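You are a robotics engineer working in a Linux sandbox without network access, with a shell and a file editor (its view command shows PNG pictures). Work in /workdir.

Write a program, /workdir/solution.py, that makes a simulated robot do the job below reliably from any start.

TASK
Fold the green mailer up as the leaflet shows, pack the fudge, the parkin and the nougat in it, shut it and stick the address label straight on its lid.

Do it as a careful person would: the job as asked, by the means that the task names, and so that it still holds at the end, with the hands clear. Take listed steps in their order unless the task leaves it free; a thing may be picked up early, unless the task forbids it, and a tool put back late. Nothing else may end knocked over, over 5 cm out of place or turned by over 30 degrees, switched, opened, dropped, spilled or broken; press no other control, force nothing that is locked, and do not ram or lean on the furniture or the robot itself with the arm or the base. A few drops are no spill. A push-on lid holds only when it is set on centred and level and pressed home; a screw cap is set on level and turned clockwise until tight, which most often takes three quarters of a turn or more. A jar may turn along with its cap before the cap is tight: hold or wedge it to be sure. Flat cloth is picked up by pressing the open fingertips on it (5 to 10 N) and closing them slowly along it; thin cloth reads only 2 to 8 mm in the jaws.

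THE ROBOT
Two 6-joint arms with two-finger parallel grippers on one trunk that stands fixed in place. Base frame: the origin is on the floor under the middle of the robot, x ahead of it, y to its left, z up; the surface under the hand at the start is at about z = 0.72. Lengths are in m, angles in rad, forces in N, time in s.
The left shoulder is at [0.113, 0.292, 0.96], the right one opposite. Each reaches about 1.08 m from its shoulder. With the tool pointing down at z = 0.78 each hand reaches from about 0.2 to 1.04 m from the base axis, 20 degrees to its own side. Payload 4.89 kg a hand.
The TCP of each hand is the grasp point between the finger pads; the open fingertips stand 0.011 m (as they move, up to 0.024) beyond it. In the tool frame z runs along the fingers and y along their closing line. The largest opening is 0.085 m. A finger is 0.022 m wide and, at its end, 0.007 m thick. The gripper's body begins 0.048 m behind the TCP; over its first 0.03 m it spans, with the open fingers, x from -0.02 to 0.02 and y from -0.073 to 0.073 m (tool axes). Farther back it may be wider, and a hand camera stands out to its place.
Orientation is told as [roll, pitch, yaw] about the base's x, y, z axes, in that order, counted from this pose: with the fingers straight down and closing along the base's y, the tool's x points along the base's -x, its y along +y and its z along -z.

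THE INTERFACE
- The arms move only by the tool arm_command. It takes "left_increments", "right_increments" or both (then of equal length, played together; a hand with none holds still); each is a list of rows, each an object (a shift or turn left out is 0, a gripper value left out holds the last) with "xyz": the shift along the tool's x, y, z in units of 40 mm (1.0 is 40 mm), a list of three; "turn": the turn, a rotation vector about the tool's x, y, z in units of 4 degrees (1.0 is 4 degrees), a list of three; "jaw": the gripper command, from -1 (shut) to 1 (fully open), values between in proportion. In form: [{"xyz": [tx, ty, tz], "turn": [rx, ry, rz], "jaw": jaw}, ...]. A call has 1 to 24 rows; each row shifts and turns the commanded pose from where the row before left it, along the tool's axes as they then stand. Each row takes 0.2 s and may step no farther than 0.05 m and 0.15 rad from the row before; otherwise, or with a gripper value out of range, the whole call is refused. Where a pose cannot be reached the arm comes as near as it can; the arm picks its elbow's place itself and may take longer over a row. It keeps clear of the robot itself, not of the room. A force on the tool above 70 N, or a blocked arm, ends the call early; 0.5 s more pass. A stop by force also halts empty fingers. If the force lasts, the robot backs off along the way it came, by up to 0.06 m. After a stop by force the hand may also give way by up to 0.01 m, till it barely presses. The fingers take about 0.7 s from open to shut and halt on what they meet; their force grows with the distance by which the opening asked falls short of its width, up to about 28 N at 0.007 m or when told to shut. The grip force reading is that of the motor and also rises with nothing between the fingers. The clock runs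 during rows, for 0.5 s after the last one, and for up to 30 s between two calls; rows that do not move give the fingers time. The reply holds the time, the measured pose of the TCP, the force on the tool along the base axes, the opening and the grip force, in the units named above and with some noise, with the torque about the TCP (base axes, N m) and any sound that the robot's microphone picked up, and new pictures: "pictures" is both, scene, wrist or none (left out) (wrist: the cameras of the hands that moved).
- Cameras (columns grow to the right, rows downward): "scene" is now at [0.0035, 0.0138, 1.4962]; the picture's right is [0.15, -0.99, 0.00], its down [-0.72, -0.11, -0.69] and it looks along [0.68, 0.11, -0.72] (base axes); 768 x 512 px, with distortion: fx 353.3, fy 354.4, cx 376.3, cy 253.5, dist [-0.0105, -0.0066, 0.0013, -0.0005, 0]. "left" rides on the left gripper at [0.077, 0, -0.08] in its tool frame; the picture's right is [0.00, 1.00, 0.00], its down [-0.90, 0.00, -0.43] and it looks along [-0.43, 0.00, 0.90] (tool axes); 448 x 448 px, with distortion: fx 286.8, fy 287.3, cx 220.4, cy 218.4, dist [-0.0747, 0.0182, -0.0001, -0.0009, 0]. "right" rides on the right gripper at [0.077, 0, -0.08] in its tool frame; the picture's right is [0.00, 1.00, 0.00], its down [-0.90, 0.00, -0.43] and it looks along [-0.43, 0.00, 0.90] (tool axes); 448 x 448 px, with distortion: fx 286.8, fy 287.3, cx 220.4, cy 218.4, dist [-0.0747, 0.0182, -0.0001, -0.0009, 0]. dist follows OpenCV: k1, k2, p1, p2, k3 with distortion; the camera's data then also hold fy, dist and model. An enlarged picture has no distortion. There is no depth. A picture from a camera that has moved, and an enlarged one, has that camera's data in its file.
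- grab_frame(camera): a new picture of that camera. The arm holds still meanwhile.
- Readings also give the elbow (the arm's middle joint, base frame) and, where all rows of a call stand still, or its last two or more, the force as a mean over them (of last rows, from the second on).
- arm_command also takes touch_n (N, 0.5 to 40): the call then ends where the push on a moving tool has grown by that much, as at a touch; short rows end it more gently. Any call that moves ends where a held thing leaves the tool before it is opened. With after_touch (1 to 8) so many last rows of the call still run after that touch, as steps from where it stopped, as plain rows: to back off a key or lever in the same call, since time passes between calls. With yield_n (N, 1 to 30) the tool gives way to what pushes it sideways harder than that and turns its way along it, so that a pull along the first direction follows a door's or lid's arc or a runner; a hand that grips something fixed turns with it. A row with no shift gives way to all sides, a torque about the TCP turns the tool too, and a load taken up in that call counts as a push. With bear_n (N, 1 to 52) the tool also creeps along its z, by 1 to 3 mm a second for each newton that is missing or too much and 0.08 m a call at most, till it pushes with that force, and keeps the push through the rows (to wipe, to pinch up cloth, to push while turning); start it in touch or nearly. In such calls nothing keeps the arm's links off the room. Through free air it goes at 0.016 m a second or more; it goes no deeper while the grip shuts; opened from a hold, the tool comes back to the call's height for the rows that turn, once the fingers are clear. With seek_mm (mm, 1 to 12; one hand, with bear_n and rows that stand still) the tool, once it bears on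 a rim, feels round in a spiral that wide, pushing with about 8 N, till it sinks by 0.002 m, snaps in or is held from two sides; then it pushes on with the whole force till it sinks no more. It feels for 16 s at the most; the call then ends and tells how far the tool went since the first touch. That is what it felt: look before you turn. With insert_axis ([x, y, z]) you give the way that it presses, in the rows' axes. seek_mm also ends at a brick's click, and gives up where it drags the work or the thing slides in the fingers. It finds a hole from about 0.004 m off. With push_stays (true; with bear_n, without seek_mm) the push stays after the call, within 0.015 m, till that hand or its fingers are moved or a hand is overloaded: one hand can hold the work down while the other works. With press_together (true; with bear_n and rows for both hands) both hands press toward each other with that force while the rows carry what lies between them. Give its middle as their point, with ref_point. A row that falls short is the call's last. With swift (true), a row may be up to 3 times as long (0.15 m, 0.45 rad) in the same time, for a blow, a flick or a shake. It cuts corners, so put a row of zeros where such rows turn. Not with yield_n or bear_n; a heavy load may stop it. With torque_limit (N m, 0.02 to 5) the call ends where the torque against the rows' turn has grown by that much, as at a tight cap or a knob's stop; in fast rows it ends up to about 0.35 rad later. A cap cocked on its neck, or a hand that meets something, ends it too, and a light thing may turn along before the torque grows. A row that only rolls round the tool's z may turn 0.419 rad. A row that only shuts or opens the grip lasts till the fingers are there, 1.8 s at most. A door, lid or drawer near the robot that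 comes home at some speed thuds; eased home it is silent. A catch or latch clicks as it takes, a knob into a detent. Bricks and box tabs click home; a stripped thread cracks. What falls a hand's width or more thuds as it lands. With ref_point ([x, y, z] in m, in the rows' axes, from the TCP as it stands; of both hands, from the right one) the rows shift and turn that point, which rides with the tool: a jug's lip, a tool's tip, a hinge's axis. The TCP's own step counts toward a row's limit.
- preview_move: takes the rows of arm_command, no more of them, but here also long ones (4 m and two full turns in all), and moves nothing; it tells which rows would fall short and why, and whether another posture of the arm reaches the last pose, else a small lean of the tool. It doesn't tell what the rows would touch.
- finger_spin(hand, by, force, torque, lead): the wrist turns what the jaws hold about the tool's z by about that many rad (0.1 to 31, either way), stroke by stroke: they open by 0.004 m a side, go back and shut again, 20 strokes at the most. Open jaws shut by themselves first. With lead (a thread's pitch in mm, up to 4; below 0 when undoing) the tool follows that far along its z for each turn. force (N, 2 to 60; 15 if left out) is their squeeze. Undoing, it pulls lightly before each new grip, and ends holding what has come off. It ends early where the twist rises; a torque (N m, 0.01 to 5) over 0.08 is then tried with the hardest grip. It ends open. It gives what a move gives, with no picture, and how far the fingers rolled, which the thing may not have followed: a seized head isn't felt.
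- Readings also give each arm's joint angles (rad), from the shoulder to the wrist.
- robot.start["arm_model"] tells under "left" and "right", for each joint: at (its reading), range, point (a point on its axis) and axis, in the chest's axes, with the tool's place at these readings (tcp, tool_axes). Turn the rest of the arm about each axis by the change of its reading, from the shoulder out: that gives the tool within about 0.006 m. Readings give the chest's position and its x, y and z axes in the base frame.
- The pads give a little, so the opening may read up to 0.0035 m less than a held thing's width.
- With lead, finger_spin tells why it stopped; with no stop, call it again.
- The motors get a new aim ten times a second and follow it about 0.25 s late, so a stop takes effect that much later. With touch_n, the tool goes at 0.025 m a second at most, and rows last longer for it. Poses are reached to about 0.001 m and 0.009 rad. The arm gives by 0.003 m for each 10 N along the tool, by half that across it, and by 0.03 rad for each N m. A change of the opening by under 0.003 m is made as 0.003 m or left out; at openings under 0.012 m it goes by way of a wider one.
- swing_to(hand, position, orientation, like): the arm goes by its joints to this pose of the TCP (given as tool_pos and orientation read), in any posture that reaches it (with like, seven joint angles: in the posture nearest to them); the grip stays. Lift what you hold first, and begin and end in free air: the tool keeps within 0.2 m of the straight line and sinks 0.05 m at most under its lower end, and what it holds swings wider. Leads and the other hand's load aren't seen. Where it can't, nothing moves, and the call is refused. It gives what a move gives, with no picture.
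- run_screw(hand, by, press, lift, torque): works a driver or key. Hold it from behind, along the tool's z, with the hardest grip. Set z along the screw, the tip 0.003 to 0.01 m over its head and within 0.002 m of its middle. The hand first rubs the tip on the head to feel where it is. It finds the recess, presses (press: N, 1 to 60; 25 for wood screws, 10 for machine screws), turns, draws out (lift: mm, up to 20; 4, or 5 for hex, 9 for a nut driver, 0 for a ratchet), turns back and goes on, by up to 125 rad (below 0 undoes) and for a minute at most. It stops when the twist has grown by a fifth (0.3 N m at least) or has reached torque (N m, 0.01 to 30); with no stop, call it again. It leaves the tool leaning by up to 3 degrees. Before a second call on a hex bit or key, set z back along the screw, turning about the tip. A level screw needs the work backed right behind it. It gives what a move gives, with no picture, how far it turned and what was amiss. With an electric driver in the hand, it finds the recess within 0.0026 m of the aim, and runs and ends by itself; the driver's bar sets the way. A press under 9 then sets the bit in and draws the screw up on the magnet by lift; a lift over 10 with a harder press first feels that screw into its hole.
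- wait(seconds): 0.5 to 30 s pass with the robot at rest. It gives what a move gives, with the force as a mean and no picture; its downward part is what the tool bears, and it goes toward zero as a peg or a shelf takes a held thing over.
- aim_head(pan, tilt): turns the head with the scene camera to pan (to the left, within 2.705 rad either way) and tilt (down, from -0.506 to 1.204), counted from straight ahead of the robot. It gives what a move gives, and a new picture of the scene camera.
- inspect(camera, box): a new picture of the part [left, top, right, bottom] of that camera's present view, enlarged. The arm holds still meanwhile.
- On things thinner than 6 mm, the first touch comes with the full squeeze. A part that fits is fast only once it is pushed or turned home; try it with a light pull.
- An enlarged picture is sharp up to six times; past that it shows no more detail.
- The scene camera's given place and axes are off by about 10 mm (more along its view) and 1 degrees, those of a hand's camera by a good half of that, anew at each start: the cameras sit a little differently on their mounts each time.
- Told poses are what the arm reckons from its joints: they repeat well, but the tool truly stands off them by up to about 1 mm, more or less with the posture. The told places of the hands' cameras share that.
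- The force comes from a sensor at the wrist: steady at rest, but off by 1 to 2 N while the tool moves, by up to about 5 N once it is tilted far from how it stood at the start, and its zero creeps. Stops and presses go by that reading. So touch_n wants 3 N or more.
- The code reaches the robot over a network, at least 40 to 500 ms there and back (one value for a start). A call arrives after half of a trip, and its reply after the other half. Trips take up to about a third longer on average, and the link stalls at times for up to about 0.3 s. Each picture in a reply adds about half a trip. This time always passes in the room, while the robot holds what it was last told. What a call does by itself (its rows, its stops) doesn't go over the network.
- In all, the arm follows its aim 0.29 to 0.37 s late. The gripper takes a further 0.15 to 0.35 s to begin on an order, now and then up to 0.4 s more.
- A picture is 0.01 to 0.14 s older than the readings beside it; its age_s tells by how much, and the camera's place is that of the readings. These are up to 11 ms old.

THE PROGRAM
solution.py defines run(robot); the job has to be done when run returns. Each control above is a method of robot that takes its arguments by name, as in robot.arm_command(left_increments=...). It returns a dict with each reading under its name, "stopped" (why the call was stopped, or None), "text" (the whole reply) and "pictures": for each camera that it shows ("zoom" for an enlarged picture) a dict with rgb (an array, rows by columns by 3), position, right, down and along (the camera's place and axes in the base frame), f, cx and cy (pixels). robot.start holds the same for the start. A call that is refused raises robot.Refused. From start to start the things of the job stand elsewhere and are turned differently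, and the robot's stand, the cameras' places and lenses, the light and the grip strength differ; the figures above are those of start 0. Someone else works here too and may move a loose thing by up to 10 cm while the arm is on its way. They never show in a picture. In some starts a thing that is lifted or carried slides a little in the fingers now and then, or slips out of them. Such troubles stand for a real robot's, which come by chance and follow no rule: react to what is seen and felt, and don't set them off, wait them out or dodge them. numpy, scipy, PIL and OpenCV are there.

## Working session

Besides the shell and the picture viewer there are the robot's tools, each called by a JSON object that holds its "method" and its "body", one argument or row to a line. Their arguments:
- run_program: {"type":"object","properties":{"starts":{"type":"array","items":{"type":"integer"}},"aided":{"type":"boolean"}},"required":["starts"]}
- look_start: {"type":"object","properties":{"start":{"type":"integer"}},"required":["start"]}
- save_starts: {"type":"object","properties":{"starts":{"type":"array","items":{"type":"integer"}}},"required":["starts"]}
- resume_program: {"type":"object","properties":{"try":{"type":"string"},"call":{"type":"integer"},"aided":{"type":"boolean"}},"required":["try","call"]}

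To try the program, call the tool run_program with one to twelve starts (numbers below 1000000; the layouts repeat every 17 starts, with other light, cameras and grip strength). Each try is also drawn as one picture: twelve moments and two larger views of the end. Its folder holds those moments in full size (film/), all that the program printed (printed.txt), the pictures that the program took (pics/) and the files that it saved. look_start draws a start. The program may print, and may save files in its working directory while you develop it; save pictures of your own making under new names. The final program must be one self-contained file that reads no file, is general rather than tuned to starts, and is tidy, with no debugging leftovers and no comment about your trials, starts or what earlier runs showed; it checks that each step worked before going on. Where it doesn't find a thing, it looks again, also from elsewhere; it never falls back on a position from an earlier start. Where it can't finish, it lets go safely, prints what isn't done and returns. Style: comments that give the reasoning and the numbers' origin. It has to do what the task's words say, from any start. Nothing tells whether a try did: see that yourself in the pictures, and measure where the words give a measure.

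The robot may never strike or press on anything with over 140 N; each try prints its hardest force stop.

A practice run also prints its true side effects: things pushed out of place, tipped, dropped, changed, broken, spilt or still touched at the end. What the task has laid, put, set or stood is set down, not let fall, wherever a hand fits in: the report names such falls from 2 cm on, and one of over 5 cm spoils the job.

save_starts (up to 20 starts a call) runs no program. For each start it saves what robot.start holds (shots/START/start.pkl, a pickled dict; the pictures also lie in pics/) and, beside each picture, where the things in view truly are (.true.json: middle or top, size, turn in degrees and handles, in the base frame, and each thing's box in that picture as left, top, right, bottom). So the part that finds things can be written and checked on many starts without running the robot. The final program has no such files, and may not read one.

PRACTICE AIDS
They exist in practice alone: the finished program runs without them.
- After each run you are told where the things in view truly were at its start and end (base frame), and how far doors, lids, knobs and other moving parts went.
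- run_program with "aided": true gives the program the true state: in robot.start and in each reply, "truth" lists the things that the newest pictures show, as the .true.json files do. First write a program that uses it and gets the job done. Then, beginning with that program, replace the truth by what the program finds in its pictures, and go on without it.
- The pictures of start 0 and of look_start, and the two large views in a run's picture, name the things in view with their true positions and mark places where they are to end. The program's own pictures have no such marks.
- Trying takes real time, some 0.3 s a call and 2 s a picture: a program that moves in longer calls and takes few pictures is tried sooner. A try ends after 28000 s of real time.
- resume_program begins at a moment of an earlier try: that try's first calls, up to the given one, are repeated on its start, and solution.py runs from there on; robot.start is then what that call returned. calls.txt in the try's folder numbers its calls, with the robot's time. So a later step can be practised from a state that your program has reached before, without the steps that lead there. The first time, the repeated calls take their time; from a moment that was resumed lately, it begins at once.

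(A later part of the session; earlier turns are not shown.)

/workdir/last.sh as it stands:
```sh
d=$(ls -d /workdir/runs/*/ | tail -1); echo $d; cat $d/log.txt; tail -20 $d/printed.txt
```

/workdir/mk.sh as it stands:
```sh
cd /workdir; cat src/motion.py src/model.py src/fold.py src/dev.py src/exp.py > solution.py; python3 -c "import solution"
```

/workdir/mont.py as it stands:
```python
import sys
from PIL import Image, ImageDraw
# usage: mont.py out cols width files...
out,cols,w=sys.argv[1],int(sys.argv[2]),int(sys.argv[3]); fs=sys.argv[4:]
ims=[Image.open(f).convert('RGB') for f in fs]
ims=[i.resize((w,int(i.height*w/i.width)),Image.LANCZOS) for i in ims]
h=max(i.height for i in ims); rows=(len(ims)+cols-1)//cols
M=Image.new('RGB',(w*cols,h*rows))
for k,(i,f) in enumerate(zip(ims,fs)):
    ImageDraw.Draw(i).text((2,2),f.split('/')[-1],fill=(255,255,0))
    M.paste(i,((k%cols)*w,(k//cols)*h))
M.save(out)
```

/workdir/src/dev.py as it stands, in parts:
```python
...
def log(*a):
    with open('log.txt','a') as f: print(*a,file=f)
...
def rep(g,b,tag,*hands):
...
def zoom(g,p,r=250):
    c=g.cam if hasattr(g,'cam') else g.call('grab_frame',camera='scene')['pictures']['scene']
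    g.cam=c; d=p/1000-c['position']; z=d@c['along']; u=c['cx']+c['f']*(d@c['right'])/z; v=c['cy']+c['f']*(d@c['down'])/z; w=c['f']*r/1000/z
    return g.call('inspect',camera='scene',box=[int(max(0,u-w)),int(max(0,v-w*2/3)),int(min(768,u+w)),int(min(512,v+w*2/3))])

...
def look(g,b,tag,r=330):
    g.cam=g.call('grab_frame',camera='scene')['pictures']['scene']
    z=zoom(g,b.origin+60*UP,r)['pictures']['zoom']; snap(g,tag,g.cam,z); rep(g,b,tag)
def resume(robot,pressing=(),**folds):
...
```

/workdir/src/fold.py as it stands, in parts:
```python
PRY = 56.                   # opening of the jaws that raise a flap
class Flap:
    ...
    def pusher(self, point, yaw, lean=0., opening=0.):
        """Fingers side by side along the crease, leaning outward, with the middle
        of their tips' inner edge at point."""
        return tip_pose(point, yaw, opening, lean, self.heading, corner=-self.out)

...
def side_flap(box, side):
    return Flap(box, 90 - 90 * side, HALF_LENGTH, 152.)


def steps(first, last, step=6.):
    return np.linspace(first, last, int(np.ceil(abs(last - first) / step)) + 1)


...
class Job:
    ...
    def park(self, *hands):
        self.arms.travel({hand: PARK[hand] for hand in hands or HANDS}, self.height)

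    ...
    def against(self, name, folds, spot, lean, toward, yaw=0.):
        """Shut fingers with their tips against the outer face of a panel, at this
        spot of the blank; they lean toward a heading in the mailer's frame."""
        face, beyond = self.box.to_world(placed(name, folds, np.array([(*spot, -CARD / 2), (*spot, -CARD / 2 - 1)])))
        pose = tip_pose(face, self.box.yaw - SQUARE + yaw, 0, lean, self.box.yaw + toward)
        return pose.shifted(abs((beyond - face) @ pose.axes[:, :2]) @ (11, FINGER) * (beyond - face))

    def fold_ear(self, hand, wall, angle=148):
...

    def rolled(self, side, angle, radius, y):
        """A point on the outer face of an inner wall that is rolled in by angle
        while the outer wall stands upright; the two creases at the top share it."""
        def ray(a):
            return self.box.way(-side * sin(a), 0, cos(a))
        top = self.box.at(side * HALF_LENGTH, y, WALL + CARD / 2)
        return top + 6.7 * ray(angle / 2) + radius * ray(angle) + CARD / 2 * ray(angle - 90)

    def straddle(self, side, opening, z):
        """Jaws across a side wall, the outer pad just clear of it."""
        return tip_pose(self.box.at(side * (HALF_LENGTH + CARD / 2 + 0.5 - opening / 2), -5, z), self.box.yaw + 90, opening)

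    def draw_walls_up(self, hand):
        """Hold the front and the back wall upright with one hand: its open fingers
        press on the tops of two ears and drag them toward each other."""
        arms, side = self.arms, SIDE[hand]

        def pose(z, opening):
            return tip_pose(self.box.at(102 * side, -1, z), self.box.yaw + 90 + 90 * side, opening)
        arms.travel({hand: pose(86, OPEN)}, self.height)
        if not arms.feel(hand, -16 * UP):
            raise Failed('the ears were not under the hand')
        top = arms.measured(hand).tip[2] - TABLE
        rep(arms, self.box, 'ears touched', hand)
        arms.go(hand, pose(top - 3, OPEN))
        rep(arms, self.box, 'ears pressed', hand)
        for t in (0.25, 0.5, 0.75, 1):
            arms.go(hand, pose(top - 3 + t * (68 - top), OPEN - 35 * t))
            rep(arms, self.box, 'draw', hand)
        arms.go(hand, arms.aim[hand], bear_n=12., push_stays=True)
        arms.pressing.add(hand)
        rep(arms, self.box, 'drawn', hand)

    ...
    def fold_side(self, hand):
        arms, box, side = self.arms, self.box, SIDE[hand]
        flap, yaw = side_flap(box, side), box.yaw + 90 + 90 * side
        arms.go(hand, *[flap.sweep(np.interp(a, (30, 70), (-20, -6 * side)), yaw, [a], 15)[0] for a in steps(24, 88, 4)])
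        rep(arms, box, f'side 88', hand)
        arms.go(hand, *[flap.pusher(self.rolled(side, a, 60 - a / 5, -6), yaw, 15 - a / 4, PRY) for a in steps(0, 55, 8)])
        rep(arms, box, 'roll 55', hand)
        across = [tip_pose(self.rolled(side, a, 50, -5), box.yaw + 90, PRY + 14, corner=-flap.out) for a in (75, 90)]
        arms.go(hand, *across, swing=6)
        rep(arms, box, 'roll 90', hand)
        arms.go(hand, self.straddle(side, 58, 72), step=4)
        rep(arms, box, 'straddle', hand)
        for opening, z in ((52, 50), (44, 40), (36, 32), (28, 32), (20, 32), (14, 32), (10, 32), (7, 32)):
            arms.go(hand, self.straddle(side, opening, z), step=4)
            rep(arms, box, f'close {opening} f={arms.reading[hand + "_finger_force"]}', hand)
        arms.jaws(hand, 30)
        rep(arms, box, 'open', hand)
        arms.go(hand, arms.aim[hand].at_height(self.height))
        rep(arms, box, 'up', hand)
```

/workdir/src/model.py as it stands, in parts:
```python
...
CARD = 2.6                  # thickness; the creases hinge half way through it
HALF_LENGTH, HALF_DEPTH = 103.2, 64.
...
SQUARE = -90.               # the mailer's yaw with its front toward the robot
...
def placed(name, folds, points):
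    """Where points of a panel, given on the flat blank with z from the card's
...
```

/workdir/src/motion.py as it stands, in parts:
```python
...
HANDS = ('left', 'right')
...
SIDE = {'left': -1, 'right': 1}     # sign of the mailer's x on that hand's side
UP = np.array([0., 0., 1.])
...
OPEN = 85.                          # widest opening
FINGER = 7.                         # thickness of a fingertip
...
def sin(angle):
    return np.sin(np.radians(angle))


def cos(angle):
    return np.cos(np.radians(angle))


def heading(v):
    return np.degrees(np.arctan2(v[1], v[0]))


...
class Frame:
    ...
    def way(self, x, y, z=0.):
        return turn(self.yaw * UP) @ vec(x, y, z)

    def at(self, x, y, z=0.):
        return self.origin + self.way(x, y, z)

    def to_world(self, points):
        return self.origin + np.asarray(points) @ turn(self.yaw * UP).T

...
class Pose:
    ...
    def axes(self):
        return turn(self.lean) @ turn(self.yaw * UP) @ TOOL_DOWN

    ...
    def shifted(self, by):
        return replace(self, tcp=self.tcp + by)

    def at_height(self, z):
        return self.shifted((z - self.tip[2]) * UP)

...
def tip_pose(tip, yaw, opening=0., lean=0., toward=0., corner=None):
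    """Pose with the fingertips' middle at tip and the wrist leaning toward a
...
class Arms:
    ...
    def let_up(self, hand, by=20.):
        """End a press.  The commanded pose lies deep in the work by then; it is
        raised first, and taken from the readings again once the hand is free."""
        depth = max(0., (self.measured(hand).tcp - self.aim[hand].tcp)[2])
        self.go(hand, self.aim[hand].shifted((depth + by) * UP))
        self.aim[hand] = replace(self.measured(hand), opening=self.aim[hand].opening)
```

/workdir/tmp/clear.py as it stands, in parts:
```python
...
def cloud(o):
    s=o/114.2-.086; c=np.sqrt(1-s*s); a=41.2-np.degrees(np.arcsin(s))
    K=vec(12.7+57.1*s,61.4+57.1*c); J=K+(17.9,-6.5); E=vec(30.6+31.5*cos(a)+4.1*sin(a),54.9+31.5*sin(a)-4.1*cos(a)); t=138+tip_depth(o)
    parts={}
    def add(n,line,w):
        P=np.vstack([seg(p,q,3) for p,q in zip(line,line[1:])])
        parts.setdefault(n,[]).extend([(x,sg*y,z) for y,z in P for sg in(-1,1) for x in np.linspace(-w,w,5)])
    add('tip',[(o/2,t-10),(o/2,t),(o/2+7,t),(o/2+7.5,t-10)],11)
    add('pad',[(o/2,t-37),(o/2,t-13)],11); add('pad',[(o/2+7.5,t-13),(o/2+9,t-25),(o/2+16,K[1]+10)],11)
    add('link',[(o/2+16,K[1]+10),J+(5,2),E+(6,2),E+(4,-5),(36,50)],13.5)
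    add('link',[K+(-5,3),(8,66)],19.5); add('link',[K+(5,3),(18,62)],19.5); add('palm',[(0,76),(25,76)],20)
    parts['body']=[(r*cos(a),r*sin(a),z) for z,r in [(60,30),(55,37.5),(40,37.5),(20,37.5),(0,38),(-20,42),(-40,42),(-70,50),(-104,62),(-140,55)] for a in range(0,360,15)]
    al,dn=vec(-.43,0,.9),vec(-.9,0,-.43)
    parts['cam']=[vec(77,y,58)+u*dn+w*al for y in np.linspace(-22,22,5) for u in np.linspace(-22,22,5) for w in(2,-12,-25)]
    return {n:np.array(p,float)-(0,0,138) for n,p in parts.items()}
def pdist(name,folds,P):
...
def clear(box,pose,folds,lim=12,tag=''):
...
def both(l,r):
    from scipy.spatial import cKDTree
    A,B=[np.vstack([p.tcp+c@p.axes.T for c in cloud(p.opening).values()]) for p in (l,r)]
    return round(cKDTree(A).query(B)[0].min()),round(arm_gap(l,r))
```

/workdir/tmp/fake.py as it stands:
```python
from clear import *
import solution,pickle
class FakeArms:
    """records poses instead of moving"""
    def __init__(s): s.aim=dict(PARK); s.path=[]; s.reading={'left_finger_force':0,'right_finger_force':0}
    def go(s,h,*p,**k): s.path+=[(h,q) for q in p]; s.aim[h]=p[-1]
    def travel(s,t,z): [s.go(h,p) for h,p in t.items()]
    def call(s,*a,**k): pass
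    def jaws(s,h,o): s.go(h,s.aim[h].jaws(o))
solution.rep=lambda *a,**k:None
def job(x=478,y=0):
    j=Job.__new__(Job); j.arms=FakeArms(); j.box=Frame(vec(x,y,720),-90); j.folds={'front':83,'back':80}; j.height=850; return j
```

```bash
cd /workdir; sh last.sh | cut -c1-200 | sed 's/ lwt=1//; s/ box=.*//'
```

```text
/workdir/runs/026_start0/
[5 302s] floor 0.2 |r tip=[278.4 -18.8 0.3] e=[-0.4 -0.1 0. ] F=[ 0. -0.4 0.3] o=55.9 bw=74 fw=78 lbe=85 lfe=84 l=1 rbe=84 rfe=85
[6 306s] edge |r tip=[268. -18.8 0.5] e=[-0. -0.1 0.2] F=[1.8 0.7 0.1] o=55.9 bw=74 fw=78 lbe=85 lfe=84 l=1 rbe=84 rfe=85
[7 307s] preload |r tip=[267.5 -18.9 0.3] e=[ 2.4 -0.2 0. ] F=[ 8.7 -0.2 1.7] o=55.9 bw=74 fw=78 lbe=85 lfe=84 l=1 rbe=84 rfe=85
[8 310s] lifted |r tip=[265.2 -17.3 12.3] e=[ 1.7 -0.2 0.1] F=[ 6.9 -0.6 0.8] o=55.9 bw=74 fw=78 lbe=85 lfe=84 l=1 rbe=84 rfe=85 riw=6 row=2 rwt=6
[9 312s] handed |r tip=[264.9 -19.8 11.7] e=[ 1.5 -0.2 0.3] F=[8.8 0.3 1.3] o=55.7 bw=74 fw=78 lbe=85 lfe=84 l=1 rbe=84 rfe=85 riw=8 rwt=8
[13 323s] side raised |r tip=[252.7 -20. 32.7] e=[0.3 0. 0.2] F=[ 1.4 -0.6 1. ] o=55.9 bw=74 fw=78 lbe=85 lfe=84 l=1 rbe=84 rfe=85 riw=2 row=19 rwt=2
[16 329s] ears touched |l tip=[-101.9 -0.5 76.9] e=[ 0.1 0.5 -0. ] F=[-0.2 -0.3 1.5] o=85.2 bw=74 fw=78 lbe=85 lfe=84 l=1 rfe=85 riw=2 row=18 rwt=2
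[17 330s] ears pressed |l tip=[-102.2 0. 75.8] e=[-0.2 1. 1.9] F=[-0.2 -0.2 5.1] o=85.7 bw=74 fw=78 lbe=85 lfe=84 l=1 rfe=85 riw=2 row=18 rwt=2
[18 332s] draw |l tip=[-102.3 -0.4 73.4] e=[-0.4 0.5 1.8] F=[0.1 0.2 5.7] o=76.3 bw=81 fw=84 lbe=85 lfe=84 l=1 rfe=85 riw=2 row=18 rwt=2
[19 334s] draw |l tip=[-102.3 -0. 71.2] e=[-0.3 1. 1.7] F=[-0.7 0.1 6.2] o=67.9 bw=85 fw=88 lbe=85 lfe=84 l=1 rfe=85 riw=2 row=18 rwt=2
[20 335s] draw |l tip=[-101.9 -0.7 69.7] e=[0.1 0.3 2.3] F=[-1.2 -0.4 7.1] o=59.3 bw=88 fw=91 lbe=85 lfe=84 l=-1 rfe=85 riw=2 row=18 rwt=2
[21 337s] draw |l tip=[-101.8 -1.4 69.4] e=[ 0.2 -0.2 4.2] F=[-0.4 -3.8 12.3] o=50.9 bw=86 fw=91 lbe=85 lfe=85 l=-1 rfe=85 riw=2 row=18 rwt=2
[22 338s] drawn |l tip=[-101.8 -1.3 69.3] e=[ 0.2 -0.1 4.2] F=[-0.4 -3.4 11.9] o=50.4 bw=86 fw=91 lbe=85 lfe=85 l=-1 rfe=86 riw=2 row=18 rwt=2
[23 343s] side 88 |r tip=[120.5 -5.9 137.9] e=[0.5 0.1 0.1] F=[ 1. -0.2 0.4] o=55.9 bw=87 fw=92 lbe=87 lfe=85 low=1 rbe=88 rfe=89 riw=7 row=80 rwt=8
[24 345s] roll 55 |r tip=[ 72.4 -5.8 110.2] e=[0.7 0.2 1. ] F=[0.7 0.1 3. ] o=56.4 fw=92 lbe=87 lfe=85 l=-1 rbe=90 rfe=90 riw=14 row=90 rwt=37
[25 350s] roll 90 |r tip=[91. -4.7 81. ] e=[0.6 0.4 0.6] F=[ 1.4 -0.9 3. ] o=70.3 bw=87 fw=92 lbe=87 lfe=85 rbe=90 rfe=90 riw=18 row=90 rwt=68
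[26 351s] straddle |r tip=[77. -4.6 73. ] e=[1. 0.4 0.6] F=[ 0.8 -0.1 3.6] o=60.0 bw=87 fw=92 lbe=87 lfe=85 rbe=89 rfe=90 riw=18 row=88 rwt=76
[27 354s] close 52 f=2.4 |r tip=[80.5 -3.4 52.7] e=[1.5 1.5 1.6] F=[2.9 1.7 5.9] o=57.6 bw=87 fw=92 lbe=87 lfe=85 rbe=90 rfe=90 riw=17 row=89 rwt=75
[28 356s] close 44 f=10.9 |r tip=[81.8 -3.3 48.4] e=[-1. 1.6 6.3] F=[-1.1 -1.4 18.4] o=55.7 bw=87 fw=92 lbe=87 lfe=85 rbe=90 rfe=90 riw=18 row=89 rwt=74
   [29]> stopped in row 3 (right hand): the held thing left the tool; the commanded pose is now the measured one
[29 358s] close 36 f=7.9 |r tip=[86.9 -3.9 35.6] e=[0.6 1. 0.3] F=[ 3. -0.2 2.7] o=51.1 bw=86 fw=91 lbe=86 lfe=84 rbe=89 rfe=90 riw=25 row=87 rwt=91
   [30]> stopped in row 2 (right hand): the held thing left the tool; the commanded pose is now the measured one
[30 361s] close 28 f=5.9 |r tip=[90.9 -3.7 36.2] e=[0.1 1.2 2.2] F=[1.9 0.6 0.7] o=44.9 bw=86 fw=91 lbe=87 lfe=85 rbe=89 rfe=90 riw=18 row=87 rwt=92
[31 363s] close 20 f=5.2 |r tip=[93.9 -3.6 37.3] e=[-0.9 1.2 3.6] F=[-2.3 -0.1 4.1] o=39.1 bw=86 fw=91 lbe=86 lfe=84 rbe=89 rfe=90 riw=16 row=87 rwt=93
   [32]> stopped in row 1 (right hand): the held thing left the tool; the commanded pose is now the measured one
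[32 364s] close 14 f=1.3 |r tip=[95.3 -3.4 39.1] e=[-0.4 1.5 5.6] F=[-0.3 -0.1 5. ] o=37.9 bw=86 fw=91 lbe=86 lfe=84 rbe=89 rfe=90 riw=15 row=87 rwt=93
[33 366s] close 10 f=4.0 |r tip=[97.6 -3.2 39.9] e=[-2.1 1.7 6.1] F=[-5.7 -1.7 6.5] o=38.9 bw=86 fw=91 lbe=86 lfe=84 rbe=89 rfe=89 riw=16 row=86 rwt=92
[34 367s] close 7 f=3.9 |r tip=[99.2 -2.8 40.6] e=[-2. 2. 6.8] F=[-5.8 1.1 6.4] o=38.9 bw=86 fw=91 lbe=86 lfe=84 rbe=89 rfe=89 riw=16 row=86 rwt=92
[35 374s] open |r tip=[99. -3.2 44.7] e=[-2.2 1.6 11.1] F=[ 1.1 -0.7 4.8] o=37.2 bw=86 fw=91 lbe=86 lfe=84 rbe=89 rfe=89 riw=13 row=85 rwt=90
[36 377s] up |r tip=[102.1 -3.6 134.2] e=[0.9 1.3 4.2] F=[-0.1 -0.1 0. ] o=30.5 bw=87 fw=92 lbe=86 lfe=84 rbe=84 rfe=89 riw=10 row=50 rwt=54
[40 383s] side
```

```bash
cd /workdir; ls runs/026_start0/film; python3 - <<'E'
from PIL import Image
import glob
fs=sorted(glob.glob('/workdir/runs/026_start0/film/*.png'))[-5:-1]
M=Image.new('RGB',(1200,800))
for i,f in enumerate(fs):
    M.paste(Image.open(f).crop((280,160,490,300)).resize((600,400),Image.LANCZOS),(i%2*600,i//2*400))
M.save('/workdir/tmp/a.png')
E
```

```text
00_169s.png
01_178s.png
02_201s.png
03_214s.png
04_241s.png
05_256s.png
06_290s.png
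07_294s.png
08_329s.png
09_350s.png
10_383s.png
11_384s.png
```

View /workdir/tmp/a.png

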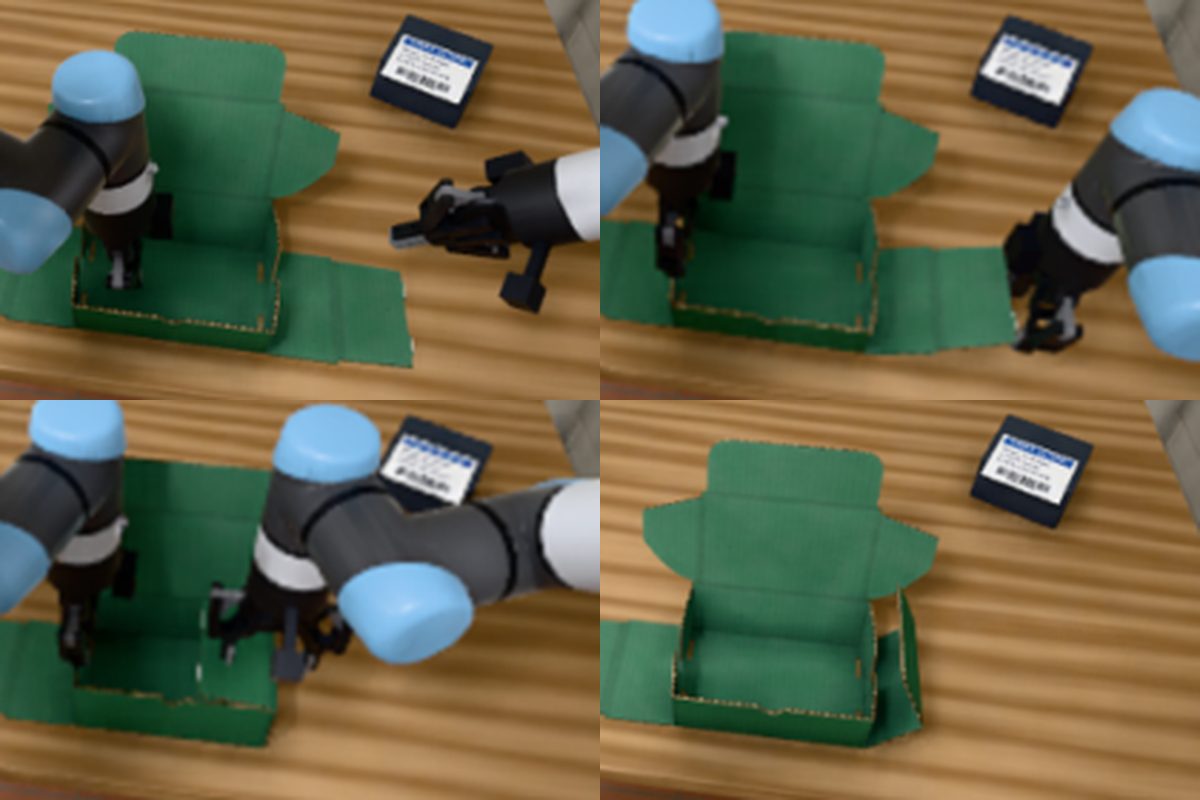

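```bash
cd /workdir
python3 - <<'E'
s=open('src/fold.py').read()
i=s.index('    def straddle'); j=s.index('    def draw_walls_up')
s=s[:i]+'''    def straddle(self, side, angle, gap=0.5):
        """Jaws across a side wall: one fingertip on the inner wall, which is rolled
        in by angle, the other outside the outer wall.  An open finger curls up when
        it is pushed end on, so the hand leans to take the push on its pad."""
        out = self.box.way(side, 0)
        lean = np.interp(angle, (90, 120, 150), (25, 18, 0))
        inner = self.rolled(side, angle, np.interp(angle, (90, 180), (56, 42)), -7)
        opening = (HALF_LENGTH + CARD / 2 + gap - (inner - self.box.origin) @ out) / cos(lean)
        middle = inner + opening / 2 * (cos(lean) * out - sin(lean) * UP)
        return tip_pose(middle, self.box.yaw + 90, opening, lean, heading(out))

'''+s[j:]
i=s.index("        arms.go(hand, *[flap.pusher(self.rolled(side, a, 60"); j=s.index("        arms.jaws(hand, 30)")
s=s[:i]+'''        self.roll_side(hand)

    def roll_side(self, hand):
        arms, box, side = self.arms, self.box, SIDE[hand]
        flap, yaw = side_flap(box, side), box.yaw + 90 + 90 * side
        arms.go(hand, *[flap.pusher(self.rolled(side, a, 60, -7), yaw, 15 - a / 4, PRY) for a in steps(0, 60, 8)])
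        rep(arms, box, 'roll 60', hand)
        for spin in steps(0, 90, 7.5)[1:]:
            opening = PRY + spin / 4
            point = self.rolled(side, 60 + spin / 7.5, 60, -7) + (11 * cos(spin) + (opening / 2 + FINGER) * sin(spin)) * flap.out
            arms.go(hand, tip_pose(point, yaw - side * spin, opening)) if 0 else None
        spins = [tip_pose(self.rolled(side, 60 + spin / 7.5, 60, -7)
                          + (11 * cos(spin) + (PRY / 2 + spin / 8 + FINGER) * sin(spin)) * flap.out,
                          yaw - side * spin, PRY + spin / 4) for spin in steps(0, 90, 7.5)[1:]]
        arms.go(hand, *spins)
        rep(arms, box, 'spun', hand)
        arms.go(hand, self.straddle(side, 80, 9), self.straddle(side, 90, 5), step=5, swing=4)
        rep(arms, box, 'straddle', hand)
        for angle in (100, 115, 130, 145, 160, 170, 180):
            arms.go(hand, self.straddle(side, angle), step=4, swing=3)
            rep(arms, box, f'roll {angle} {arms.aim[hand].opening:.0f} f={arms.reading[hand + "_finger_force"]}', hand)
        arms.jaws(hand, 6)
        rep(arms, box, f'squeeze f={arms.reading[hand + "_finger_force"]}', hand)
'''+s[j:]
i=s.index("        for spin in steps(0, 90, 7.5)[1:]:"); j=s.index("        spins = [")
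s=s[:i]+s[j:]
open('src/fold.py','w').write(s)
E
cat > src/exp.py <<'E'
def run(robot):
    j,g,b=resume(robot,{'left':4})
    g.aim['right']=replace(g.aim['right'],opening=PRY)
    zoom(g,b.at(120,0,30),130)
    j.roll_side('right')
    g.let_up('left'); j.park(); look(g,b,'side',300)
E
sh mk.sh; sed -n 131,135p runs/026_start0/calls.txt
sed -i "s/    return {n:np.array(p,float)-(0,0,138)/    parts['plug']=[(x,y,z) for x in(-40,-58) for y in(-18,0,18) for z in(55,35,15)]\n&/" tmp/clear.py
cat > tmp/t1.py <<'E'
from fake import *
j=job(); b=j.box
L=tip_pose(b.at(-102,-1,69),-90,50)
for a in (80,90,100,115,130,145,160,170,180):
    p=j.straddle(1,a,{80:9,90:5}.get(a,.5)); clear(b,p,{'front':90,'back':88,'right outer':90,'right top':min(90,a*.8),'right inner':a-min(90,a*.8)},8,(a,round(p.opening),both(L,p)))
E
cd tmp; python3 t1.py
```

```text
131 336.7 s arm_command
132 338.1 s arm_command
133 342.6 s arm_command
134 345.2 s arm_command
135 349.6 s arm_command
(80, 77, (85, 93)) tip~right inner 2
(90, 74, (87, 94)) tip~right outer 5, tip~right inner 3
(100, 66, (89, 97)) tip~right outer 1, tip~right inner 3, pad~right outer 6
(115, 58, (89, 101)) tip~right outer 1, tip~right inner 3, pad~right outer 5
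(130, 48, (83, 94)) tip~right outer 1, tip~right inner 2, pad~right outer 3
(145, 37, (79, 81)) tip~right outer 1, tip~right inner 1, pad~right outer 1, pad~right top 3, pad~right inner 8, link~right outer 6, link~right top 6
(160, 25, (78, 73)) tip~right outer 1, tip~right inner 0, pad~right outer 1, pad~right top 3, pad~right inner 5, link~right outer 3, link~right top 3
(170, 17, (82, 77)) tip~right outer 1, tip~right inner 0, pad~right outer 1, pad~right top 4, pad~right inner 2, link~right outer 3, link~right top 3
(180, 10, (85, 81)) tip~right outer 1, tip~right inner 0, pad~right outer 1, pad~right top 4, pad~right inner 0, link~right outer 3, link~right top 3, link~right inner 3
```

```bash
cd /workdir; python3 - <<'E'
s=open('src/fold.py').read()
i=s.index('    def rolled'); j=s.index('    def straddle')
s=s[:i]+'''    def face(self, name, folds, x, y):
        """Where a spot of the blank lies on a panel's outer face, and the face's normal."""
        point, beyond = self.box.to_world(placed(name, folds, np.array([(x, y, -CARD / 2), (x, y, -CARD / 2 - 1)])))
        return point, beyond - point

    def rolled(self, side, angle, radius, y):
        """A point on an inner wall that is rolled in by angle while the outer wall
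        stands upright.  Of the two creases at the top the outer one gives first."""
        hand, top = HANDS[side > 0], min(90, 0.7 * angle)
        folds = {hand + ' outer': 90, hand + ' top': top, hand + ' inner': angle - top}
        return self.face(hand + ' inner', folds, side * (183 + radius), y)[0]

'''+s[j:]
s=s.replace('''        face, beyond = self.box.to_world(placed(name, folds, np.array([(*spot, -CARD / 2), (*spot, -CARD / 2 - 1)])))
        pose = tip_pose(face, self.box.yaw - SQUARE + yaw, 0, lean, self.box.yaw + toward)
        return pose.shifted(abs((beyond - face) @ pose.axes[:, :2]) @ (11, FINGER) * (beyond - face))
''','''        point, normal = self.face(name, folds, *spot)
        pose = tip_pose(point, self.box.yaw - SQUARE + yaw, 0, lean, self.box.yaw + toward)
        return pose.shifted(abs(normal @ pose.axes[:, :2]) @ (11, FINGER) * normal)
''')
open('src/fold.py','w').write(s)
E
sh mk.sh; cat > last.sh <<'E'
d=$(ls -d /workdir/runs/*/ | tail -1); echo $d; cut -c1-210 $d/log.txt | sed 's/ lwt=1 / /; s/ l[bf]e=[0-9-]*//g'; tail -12 $d/printed.txt
E
```

```text
(no output)
```

{"method": "resume_program", "body": {
  "try": "026_start0",
  "call": 133,
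  "aided": true
}}

```text
start 0: the program ran to its end; ended at 379 s after 19 calls; force stops 0; side effects: none; picture: runs/027_start0/film.png
truly, at the start (base frame, m): green mailer middle [0.65, 0.095, 0.721], turned -128.0 degrees; fudge middle [0.744, 0.534, 0.728], turned 142.0 degrees; green mailer inside top [0.653, 0.093, 0.723], turned -128.0 degrees; parkin middle [0.876, 0.477, 0.728], turned 165.0 degrees; nougat middle [0.885, 0.56, 0.728], turned 175.0 degrees; address label middle [0.806, -0.307, 0.795], turned -115.0 degrees; green mailer right outer wall middle [0.564, -0.016, 0.721], turned to 0.0 degrees (shut 90.0, open 0.0); green mailer right wall top middle [0.54, -0.047, 0.721], turned to 0.0 degrees (shut 90.0, open 0.0); green mailer right inner wall middle [0.516, -0.078, 0.721], turned to 0.0 degrees (shut 90.0, open 0.0); green mailer right back ear middle [0.65, -0.067, 0.721], turned to 0.0 degrees (shut 90.0, open 0.0); green mailer right front ear middle [0.493, 0.054, 0.721], turned to -0.0 degrees (shut 90.0, open 0.0); green mailer back wall middle [0.73, 0.034, 0.721], turned to -0.0 degrees (shut 90.0, open 0.0); green mailer front wall middle [0.571, 0.157, 0.721], turned to 0.0 degrees (shut 90.0, open 0.0); green mailer right lid wing middle [0.735, -0.122, 0.721], turned to 0.0 degrees (shut 90.0, open 0.0); green mailer left front ear middle [0.65, 0.258, 0.721], turned to -0.0 degrees (shut 90.0, open 0.0); green mailer lid middle [0.808, -0.027, 0.721], turned to -0.0 degrees (shut 90.0, open 0.0)
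truly, at the end (base frame, m): green mailer middle [0.484, -0.001, 0.721], turned -90.0 degrees; fudge middle [0.744, 0.534, 0.728], turned 142.0 degrees; green mailer inside top [0.488, -0.001, 0.723], turned -90.0 degrees; parkin middle [0.876, 0.477, 0.728], turned 165.0 degrees; nougat middle [0.885, 0.56, 0.728], turned 175.0 degrees; address label middle [0.806, -0.307, 0.795], turned -115.0 degrees; green mailer left inner wall middle [0.485, 0.218, 0.723], turned to -0.0 degrees (shut 90.0, open 0.0)
truly, parts that move: green mailer right outer wall turns from 90 (shut) to 0 (open) degrees: 0 at the start, 0 to 90.3 on the way, 51.1 at the end; green mailer right wall top turns from 90 (shut) to 0 (open) degrees: 0 at the start, 0 to 98.6 on the way, 55.2 at the end; green mailer right inner wall turns from 90 (shut) to 0 (open) degrees: 0 at the start, 0 to 72.4 on the way, 40.1 at the end; green mailer right back ear turns from 90 (shut) to 0 (open) degrees: 0 at the start, 0 to 90 on the way, 83.9 at the end; green mailer right front ear turns from 90 (shut) to 0 (open) degrees: -0 at the start, -0 to 90 on the way, 85 at the end; green mailer back wall turns from 90 (shut) to 0 (open) degrees: -0 at the start, -0 to 88.5 on the way, 87.5 at the end; green mailer front wall turns from 90 (shut) to 0 (open) degrees: 0 at the start, 0 to 92.1 on the way, 83.8 at the end; green mailer right lid wing turns from 90 (shut) to 0 (open) degrees: 0 at the start, 0 to 0 on the way, 0 at the end
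```

```bash
cd /workdir; sh last.sh
```

```text
/workdir/runs/027_start0/
[3 346s] roll 60 |r tip=[ 58.8 -7.2 110.7] e=[ 0.5 -0.2 0.3] F=[1.6 0.6 1.4] o=55.9 fw=92 l=-1 rbe=90 rfe=90 riw=14 row=90 rwt=46 box=[0. 0. 2.],-90.0,0
[4 351s] spun |r tip=[88.1 -7.2 99.2] e=[ 0.6 -0.2 0.2] F=[1.4 0.2 1.3] o=79.9 fw=92 l=-1 rbe=90 rfe=90 riw=11 row=90 rwt=59 box=[0. 0. 2.],-90.0,0
[5 354s] straddle |r tip=[75.5 -7.1 62.9] e=[ 0.2 -0.1 0.2] F=[ 1.3 -0.5 2.5] o=74.9 bw=87 fw=92 rbe=90 rfe=90 riw=19 row=90 rwt=70 box=[0. 0. 1.],-90.0,0
[6 356s] roll 100 67 f=5.9 |r tip=[73.5 -7. 60.8] e=[-0.4 0. 4.2] F=[-1.1 -2.4 11.8] o=70.1 bw=87 fw=92 rbe=90 rfe=90 riw=22 row=90 rwt=70 box=[0. 0. 1.],-90.0,0
[7 358s] roll 115 59 f=1.2 |r tip=[76.6 -6.9 45.2] e=[-0.2 0.1 0.1] F=[ 0.3 -0.9 2.3] o=60.5 bw=86 fw=91 rbe=90 rfe=90 riw=40 row=89 rwt=74 box=[0. 0. 1.],-90.0,0
   [8]> stopped in row 3 (right hand): the held thing left the tool; the commanded pose is now the measured one
[8 360s] roll 130 49 f=1.0 |r tip=[81. -6.7 38.8] e=[0.2 0.3 0.1] F=[-0.5 -0.8 2.3] o=48.0 bw=86 fw=91 rbe=90 rfe=90 riw=48 row=90 rwt=82 box=[-1. 1. 1.],-90.0,0
   [9]> stopped in row 4 (right hand): the held thing left the tool; the commanded pose is now the measured one
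[9 362s] roll 145 37 f=0.7 |r tip=[86.8 -6.9 35.9] e=[0.4 0.2 0.7] F=[-0.6 -0.5 2.6] o=35.3 bw=86 fw=91 rbe=90 rfe=90 riw=50 row=90 rwt=95 box=[-1. 0. 1.],-90.0,0
[10 363s] roll 160 25 f=1.4 |r tip=[92.2 -6.8 33.3] e=[-0.4 0.3 0.8] F=[-1.4 -0.7 2.2] o=25.7 bw=86 fw=91 rbe=90 rfe=90 riw=60 row=90 rwt=99 box=[-1. 0. 1.],-90.0,0
[11 365s] roll 170 17 f=15.6 |r tip=[95.3 -7. 33.2] e=[-1. 0. 1.3] F=[-4.8 0.1 1.4] o=22.1 bw=87 fw=91 rbe=90 rfe=90 riw=66 row=89 rwt=96 box=[1. 1. 1.],-90.0,0
[12 367s] roll 180 10 f=24.4 |r tip=[98.1 -6.4 34.2] e=[-1.9 0.6 1.5] F=[-5.3 0.2 1.1] o=20.9 bw=87 fw=91 rbe=90 rfe=90 riw=71 row=89 rwt=93 box=[4. 1. 2.],-90.0,0
[13 368s] squeeze f=23.9 |r tip=[98.3 -6.4 34.2] e=[-1.7 0.6 1.5] F=[-4.4 0.1 1. ] o=20.9 bw=87 fw=91 rbe=90 rfe=90 riw=72 row=89 rwt=92 box=[4. 1. 2.],-90.0,0
[14 370s] open |r tip=[98.6 -6.6 35.5] e=[-1.3 0.4 2.2] F=[-1.3 0.2 0.9] o=30.5 bw=88 fw=91 rbe=90 rfe=90 riw=69 row=89 rwt=88 box=[4. 1. 1.],-90.0,0
[15 372s] up |r tip=[ 99.6 -6.9 130.5] e=[-0.7 0.2 0.5] F=[ 0.4 -0.4 0.2] o=30.5 fw=91 low=1 l=-1 rbe=89 rfe=89 riw=48 row=85 rwt=72 box=[4. 1. 2.],-90.0,0
[19 378s] side box=[4. 1. 1.],-90.0,0
```

```bash
cd /workdir; cat > src/exp.py <<'E'
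def run(robot):
    j,g,b=resume(robot,{'left':4}); hand='right'
    zoom(g,b.at(120,0,30),130)
    def at(o,z): return tip_pose(b.at(105-o/2,-3,z),b.yaw+90,o)
    g.go(hand,at(38,30),at(36,20),at(34,10),step=4); rep(g,b,'deep',hand)
    for o in (31,28,25,22,18):
        g.go(hand,at(o,10)); rep(g,b,f'close {o} f={g.reading[hand + "_finger_force"]}',hand)
    g.jaws(hand,0); rep(g,b,f'shut f={g.reading[hand + "_finger_force"]}',hand)
    g.call('wait',seconds=4); rep(g,b,f'shut f={g.reading[hand + "_finger_force"]}',hand)
    zoom(g,b.at(90,0,20),90)
    g.call('grab_frame',camera='right'); g.call('grab_frame',camera='left')
E
sh mk.sh; sed -n 140,143p runs/027_start0/calls.txt
```

```text
140 358.1 s arm_command
141 359.9 s arm_command
142 361.9 s arm_command
143 363.2 s arm_command
```

{"method": "resume_program", "body": {
  "try": "027_start0",
  "call": 142,
  "aided": true
}}

```text
start 0: the program ran to its end; ended at 383 s after 13 calls; force stops 0; side effects: tuck box left front ear is still touched; tuck box left back ear is still touched; tuck box right side is still touched; tuck box right inner is still touched; picture: runs/028_start0/film.png
truly, at the start (base frame, m): green mailer middle [0.65, 0.095, 0.721], turned -128.0 degrees; fudge middle [0.744, 0.534, 0.728], turned 142.0 degrees; green mailer inside top [0.653, 0.093, 0.723], turned -128.0 degrees; parkin middle [0.876, 0.477, 0.728], turned 165.0 degrees; nougat middle [0.885, 0.56, 0.728], turned 175.0 degrees; address label middle [0.806, -0.307, 0.795], turned -115.0 degrees; green mailer right outer wall middle [0.564, -0.016, 0.721], turned to 0.0 degrees (shut 90.0, open 0.0); green mailer right wall top middle [0.54, -0.047, 0.721], turned to 0.0 degrees (shut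 90.0, open 0.0); green mailer right inner wall middle [0.516, -0.078, 0.721], turned to 0.0 degrees (shut 90.0, open 0.0); green mailer right back ear middle [0.65, -0.067, 0.721], turned to 0.0 degrees (shut 90.0, open 0.0); green mailer right front ear middle [0.493, 0.054, 0.721], turned to -0.0 degrees (shut 90.0, open 0.0); green mailer back wall middle [0.73, 0.034, 0.721], turned to -0.0 degrees (shut 90.0, open 0.0); green mailer front wall middle [0.571, 0.157, 0.721], turned to 0.0 degrees (shut 90.0, open 0.0); green mailer right lid wing middle [0.735, -0.122, 0.721], turned to 0.0 degrees (shut 90.0, open 0.0); green mailer left front ear middle [0.65, 0.258, 0.721], turned to -0.0 degrees (shut 90.0, open 0.0); green mailer lid middle [0.808, -0.027, 0.721], turned to -0.0 degrees (shut 90.0, open 0.0)
truly, at the end (base frame, m): green mailer middle [0.484, 0.007, 0.721], turned -90.0 degrees; green mailer inside top [0.488, 0.007, 0.723], turned -90.0 degrees; parkin middle [0.876, 0.477, 0.728], turned 165.0 degrees; nougat middle [0.885, 0.56, 0.728], turned 175.0 degrees; address label middle [0.806, -0.307, 0.795], turned -115.0 degrees; green mailer right outer wall middle [0.484, -0.097, 0.758], turned to 90.0 degrees (shut 90.0, open 0.0); green mailer right inner wall middle [0.484, -0.09, 0.761], turned to 110.5 degrees (shut 90.0, open 0.0); green mailer right front ear middle [0.449, -0.094, 0.756], turned to 89.6 degrees (shut 90.0, open 0.0); green mailer right back ear middle [0.52, -0.094, 0.758], turned to 89.6 degrees (shut 90.0, open 0.0); green mailer right wall top middle [0.484, -0.093, 0.796], turned to 69.6 degrees (shut 90.0, open 0.0); green mailer left front ear middle [0.449, 0.108, 0.756], turned to 87.2 degrees (shut 90.0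, open 0.0); green mailer left back ear middle [0.52, 0.108, 0.758], turned to 86.5 degrees (shut 90.0, open 0.0); green mailer left lid wing middle [0.554, 0.126, 0.857], turned to -0.2 degrees (shut 90.0, open 0.0); green mailer left outer wall middle [0.484, 0.147, 0.722], turned to 0.0 degrees (shut 90.0, open 0.0); green mailer front wall middle [0.42, 0.007, 0.758], turned to 91.1 degrees (shut 90.0, open 0.0); green mailer left wall top middle [0.484, 0.186, 0.722], turned to 0.7 degrees (shut 90.0, open 0.0)
truly, parts that move: green mailer right outer wall turns from 90 (shut) to 0 (open) degrees: 0 at the start, 0 to 90.3 on the way, 90 at the end; green mailer right wall top turns from 90 (shut) to 0 (open) degrees: 0 at the start, 0 to 98.8 on the way, 69.6 at the end; green mailer right inner wall turns from 90 (shut) to 0 (open) degrees: 0 at the start, 0 to 110.8 on the way, 110.5 at the end; green mailer right back ear turns from 90 (shut) to 0 (open) degrees: 0 at the start, 0 to 90.1 on the way, 89.6 at the end; green mailer right front ear turns from 90 (shut) to 0 (open) degrees: -0 at the start, -0 to 90 on the way, 89.6 at the end; green mailer back wall turns from 90 (shut) to 0 (open) degrees: -0 at the start, -0 to 87.8 on the way, 87.8 at the end; green mailer front wall turns from 90 (shut) to 0 (open) degrees: 0 at the start, 0 to 92.1 on the way, 91.1 at the end; green mailer right lid wing turns from 90 (shut) to 0 (open) degrees: 0 at the start, 0 to 0 on the way, 0 at the end
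```

```bash
cd /workdir; sh last.sh; ls runs/028_start0/pics/*.png
```

```text
/workdir/runs/028_start0/
[3 365s] deep |r tip=[89.2 -2.4 13.8] e=[1.2 0.6 3.8] F=[ 5.8 -1.6 13.3] o=34.1 bw=86 fw=91 rbe=90 rfe=90 riw=60 row=90 rwt=99 box=[0. 0. 1.],-90.0,0
[4 367s] close 31 f=3.4 |r tip=[90. -2.4 12.1] e=[0.7 0.6 2.1] F=[ 4.6 -0.6 8.1] o=31.7 bw=86 fw=91 rbe=90 rfe=90 riw=62 row=90 rwt=99 box=[0. 0. 1.],-90.0,0
[5 369s] close 28 f=6.9 |r tip=[90.2 -2.4 11.9] e=[-0.5 0.5 1.7] F=[-0.9 1.4 5.1] o=30.5 bw=86 fw=91 rbe=90 rfe=90 riw=64 row=90 rwt=97 box=[0. 0. 1.],-90.0,0
[6 371s] close 25 f=11.9 |r tip=[91. -2.5 11.9] e=[-1.1 0.5 1.6] F=[-2.5 0.6 5.2] o=28.8 bw=86 fw=91 rbe=90 rfe=90 riw=69 row=90 rwt=94 box=[0. 0. 1.],-90.0,0
[7 373s] close 22 f=14.3 |r tip=[92.3 -2.6 12.2] e=[-1.3 0.4 1.9] F=[-4.2 0.2 5.3] o=25.9 bw=86 fw=91 rbe=90 rfe=90 riw=78 row=90 rwt=88 box=[0. 0. 1.],-90.0,0
[8 375s] close 18 f=9.6 |r tip=[94.5 -2.6 12.3] e=[-1.3 0.4 2.2] F=[-0.2 -2.2 7.7] o=21.1 bw=87 fw=91 rbe=90 rfe=90 riw=90 row=90 rwt=79 box=[0. 0. 1.],-90.0,0
[9 376s] shut f=24.1 |r tip=[97.9 -2.1 11.6] e=[1.9 0.8 1.8] F=[ 5.9 -0.4 7.3] o=9.1 bw=88 fw=91 rbe=90 rfe=90 riw=111 row=90 rwt=69 box=[-2. 1. 1.],-90.0,0
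[10 381s] shut f=23.5 |r tip=[97.6 -2.3 11.5] e=[1.5 0.6 1.7] F=[5.9 0.2 4.6] o=9.1 fw=91 rbe=90 rfe=90 riw=110 row=90 rwt=70 box=[-2. 1. 1.],-90.0,0
runs/028_start0/pics/188_scene.png
runs/028_start0/pics/189_zoom.png
runs/028_start0/pics/199_zoom.png
runs/028_start0/pics/200_right.png
runs/028_start0/pics/201_left.png
```

```bash
cd /workdir; p=runs/028_start0/pics; python3 mont.py tmp/a.png 3 520 $p/199_zoom.png $p/200_right.png $p/201_left.png
```

```text
(no output)
```

View /workdir/tmp/a.png

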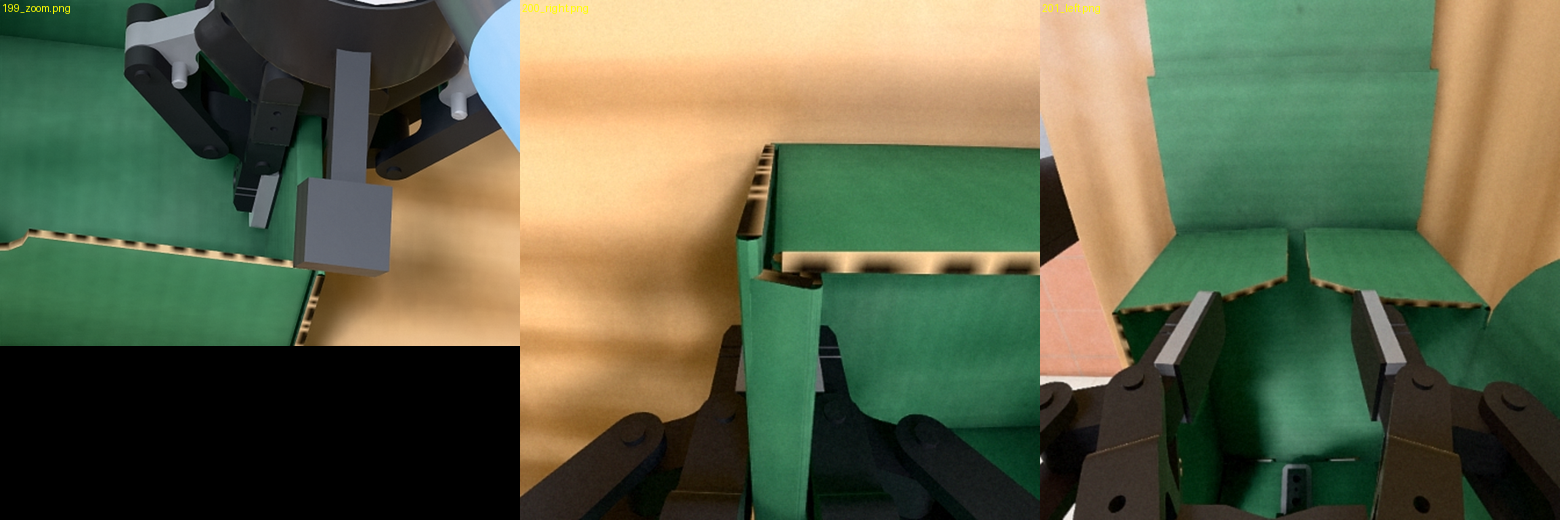

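```bash
cd /workdir; cat > src/exp.py <<'E'
def run(robot):
    j,g,b=resume(robot,{'left':4}); hand='right'
    g.aim[hand]=replace(g.aim[hand].shifted(-1.7*UP),opening=0)
    zoom(g,b.at(120,0,30),130)
    for k in range(4):
        g.go(hand,g.aim[hand].shifted(-2*UP)); rep(g,b,f'down f={g.reading[hand + "_finger_force"]}',hand)
    g.call('grab_frame',camera='left')
    g.go(hand,g.aim[hand].shifted(8*UP).jaws(16)); rep(g,b,'open',hand)
    g.jaws(hand,30); rep(g,b,'open',hand)
    g.go(hand,g.aim[hand].at_height(j.height)); rep(g,b,'up',hand)
    g.let_up('left'); j.park(); look(g,b,'side',300)
E
sh mk.sh; sed -n 150,153p runs/028_start0/calls.txt
```

```text
150 374.8 s arm_command
151 376.4 s arm_command
152 381.3 s wait
153 381.6 s inspect
```

{"method": "resume_program", "body": {
  "try": "028_start0",
  "call": 151,
  "aided": true
}}

```text
start 0: the program ran to its end; ended at 395 s after 14 calls; force stops 0; side effects: none; picture: runs/029_start0/film.png
truly, at the start (base frame, m): green mailer middle [0.65, 0.095, 0.721], turned -128.0 degrees; fudge middle [0.744, 0.534, 0.728], turned 142.0 degrees; green mailer inside top [0.653, 0.093, 0.723], turned -128.0 degrees; parkin middle [0.876, 0.477, 0.728], turned 165.0 degrees; nougat middle [0.885, 0.56, 0.728], turned 175.0 degrees; address label middle [0.806, -0.307, 0.795], turned -115.0 degrees; green mailer right outer wall middle [0.564, -0.016, 0.721], turned to 0.0 degrees (shut 90.0, open 0.0); green mailer right wall top middle [0.54, -0.047, 0.721], turned to 0.0 degrees (shut 90.0, open 0.0); green mailer right inner wall middle [0.516, -0.078, 0.721], turned to 0.0 degrees (shut 90.0, open 0.0); green mailer right back ear middle [0.65, -0.067, 0.721], turned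 to 0.0 degrees (shut 90.0, open 0.0); green mailer right front ear middle [0.493, 0.054, 0.721], turned to -0.0 degrees (shut 90.0, open 0.0); green mailer back wall middle [0.73, 0.034, 0.721], turned to -0.0 degrees (shut 90.0, open 0.0); green mailer front wall middle [0.571, 0.157, 0.721], turned to 0.0 degrees (shut 90.0, open 0.0); green mailer right lid wing middle [0.735, -0.122, 0.721], turned to 0.0 degrees (shut 90.0, open 0.0); green mailer left front ear middle [0.65, 0.258, 0.721], turned to -0.0 degrees (shut 90.0, open 0.0); green mailer lid middle [0.808, -0.027, 0.721], turned to -0.0 degrees (shut 90.0, open 0.0)
truly, at the end (base frame, m): green mailer middle [0.484, 0.006, 0.721], turned -90.0 degrees; fudge middle [0.744, 0.534, 0.728], turned 142.0 degrees; green mailer inside top [0.488, 0.006, 0.723], turned -90.0 degrees; parkin middle [0.876, 0.477, 0.728], turned 165.0 degrees; nougat middle [0.885, 0.56, 0.728], turned 175.0 degrees; address label middle [0.806, -0.307, 0.795], turned -115.0 degrees; green mailer left inner wall middle [0.484, 0.226, 0.722], turned to -0.0 degrees (shut 90.0, open 0.0)
truly, parts that move: green mailer right outer wall turns from 90 (shut) to 0 (open) degrees: 0 at the start, 0 to 90.3 on the way, 89.8 at the end; green mailer right wall top turns from 90 (shut) to 0 (open) degrees: 0 at the start, 0 to 98.8 on the way, 76.3 at the end; green mailer right inner wall turns from 90 (shut) to 0 (open) degrees: 0 at the start, 0 to 110.8 on the way, 103 at the end; green mailer right back ear turns from 90 (shut) to 0 (open) degrees: 0 at the start, 0 to 89.8 on the way, 89.6 at the end; green mailer right front ear turns from 90 (shut) to 0 (open) degrees: -0 at the start, -0 to 90 on the way, 89.6 at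 the end; green mailer back wall turns from 90 (shut) to 0 (open) degrees: -0 at the start, -0 to 88.1 on the way, 88.1 at the end; green mailer front wall turns from 90 (shut) to 0 (open) degrees: 0 at the start, 0 to 91.1 on the way, 91 at the end; green mailer right lid wing turns from 90 (shut) to 0 (open) degrees: 0 at the start, 0 to 0 on the way, 0 at the end
```

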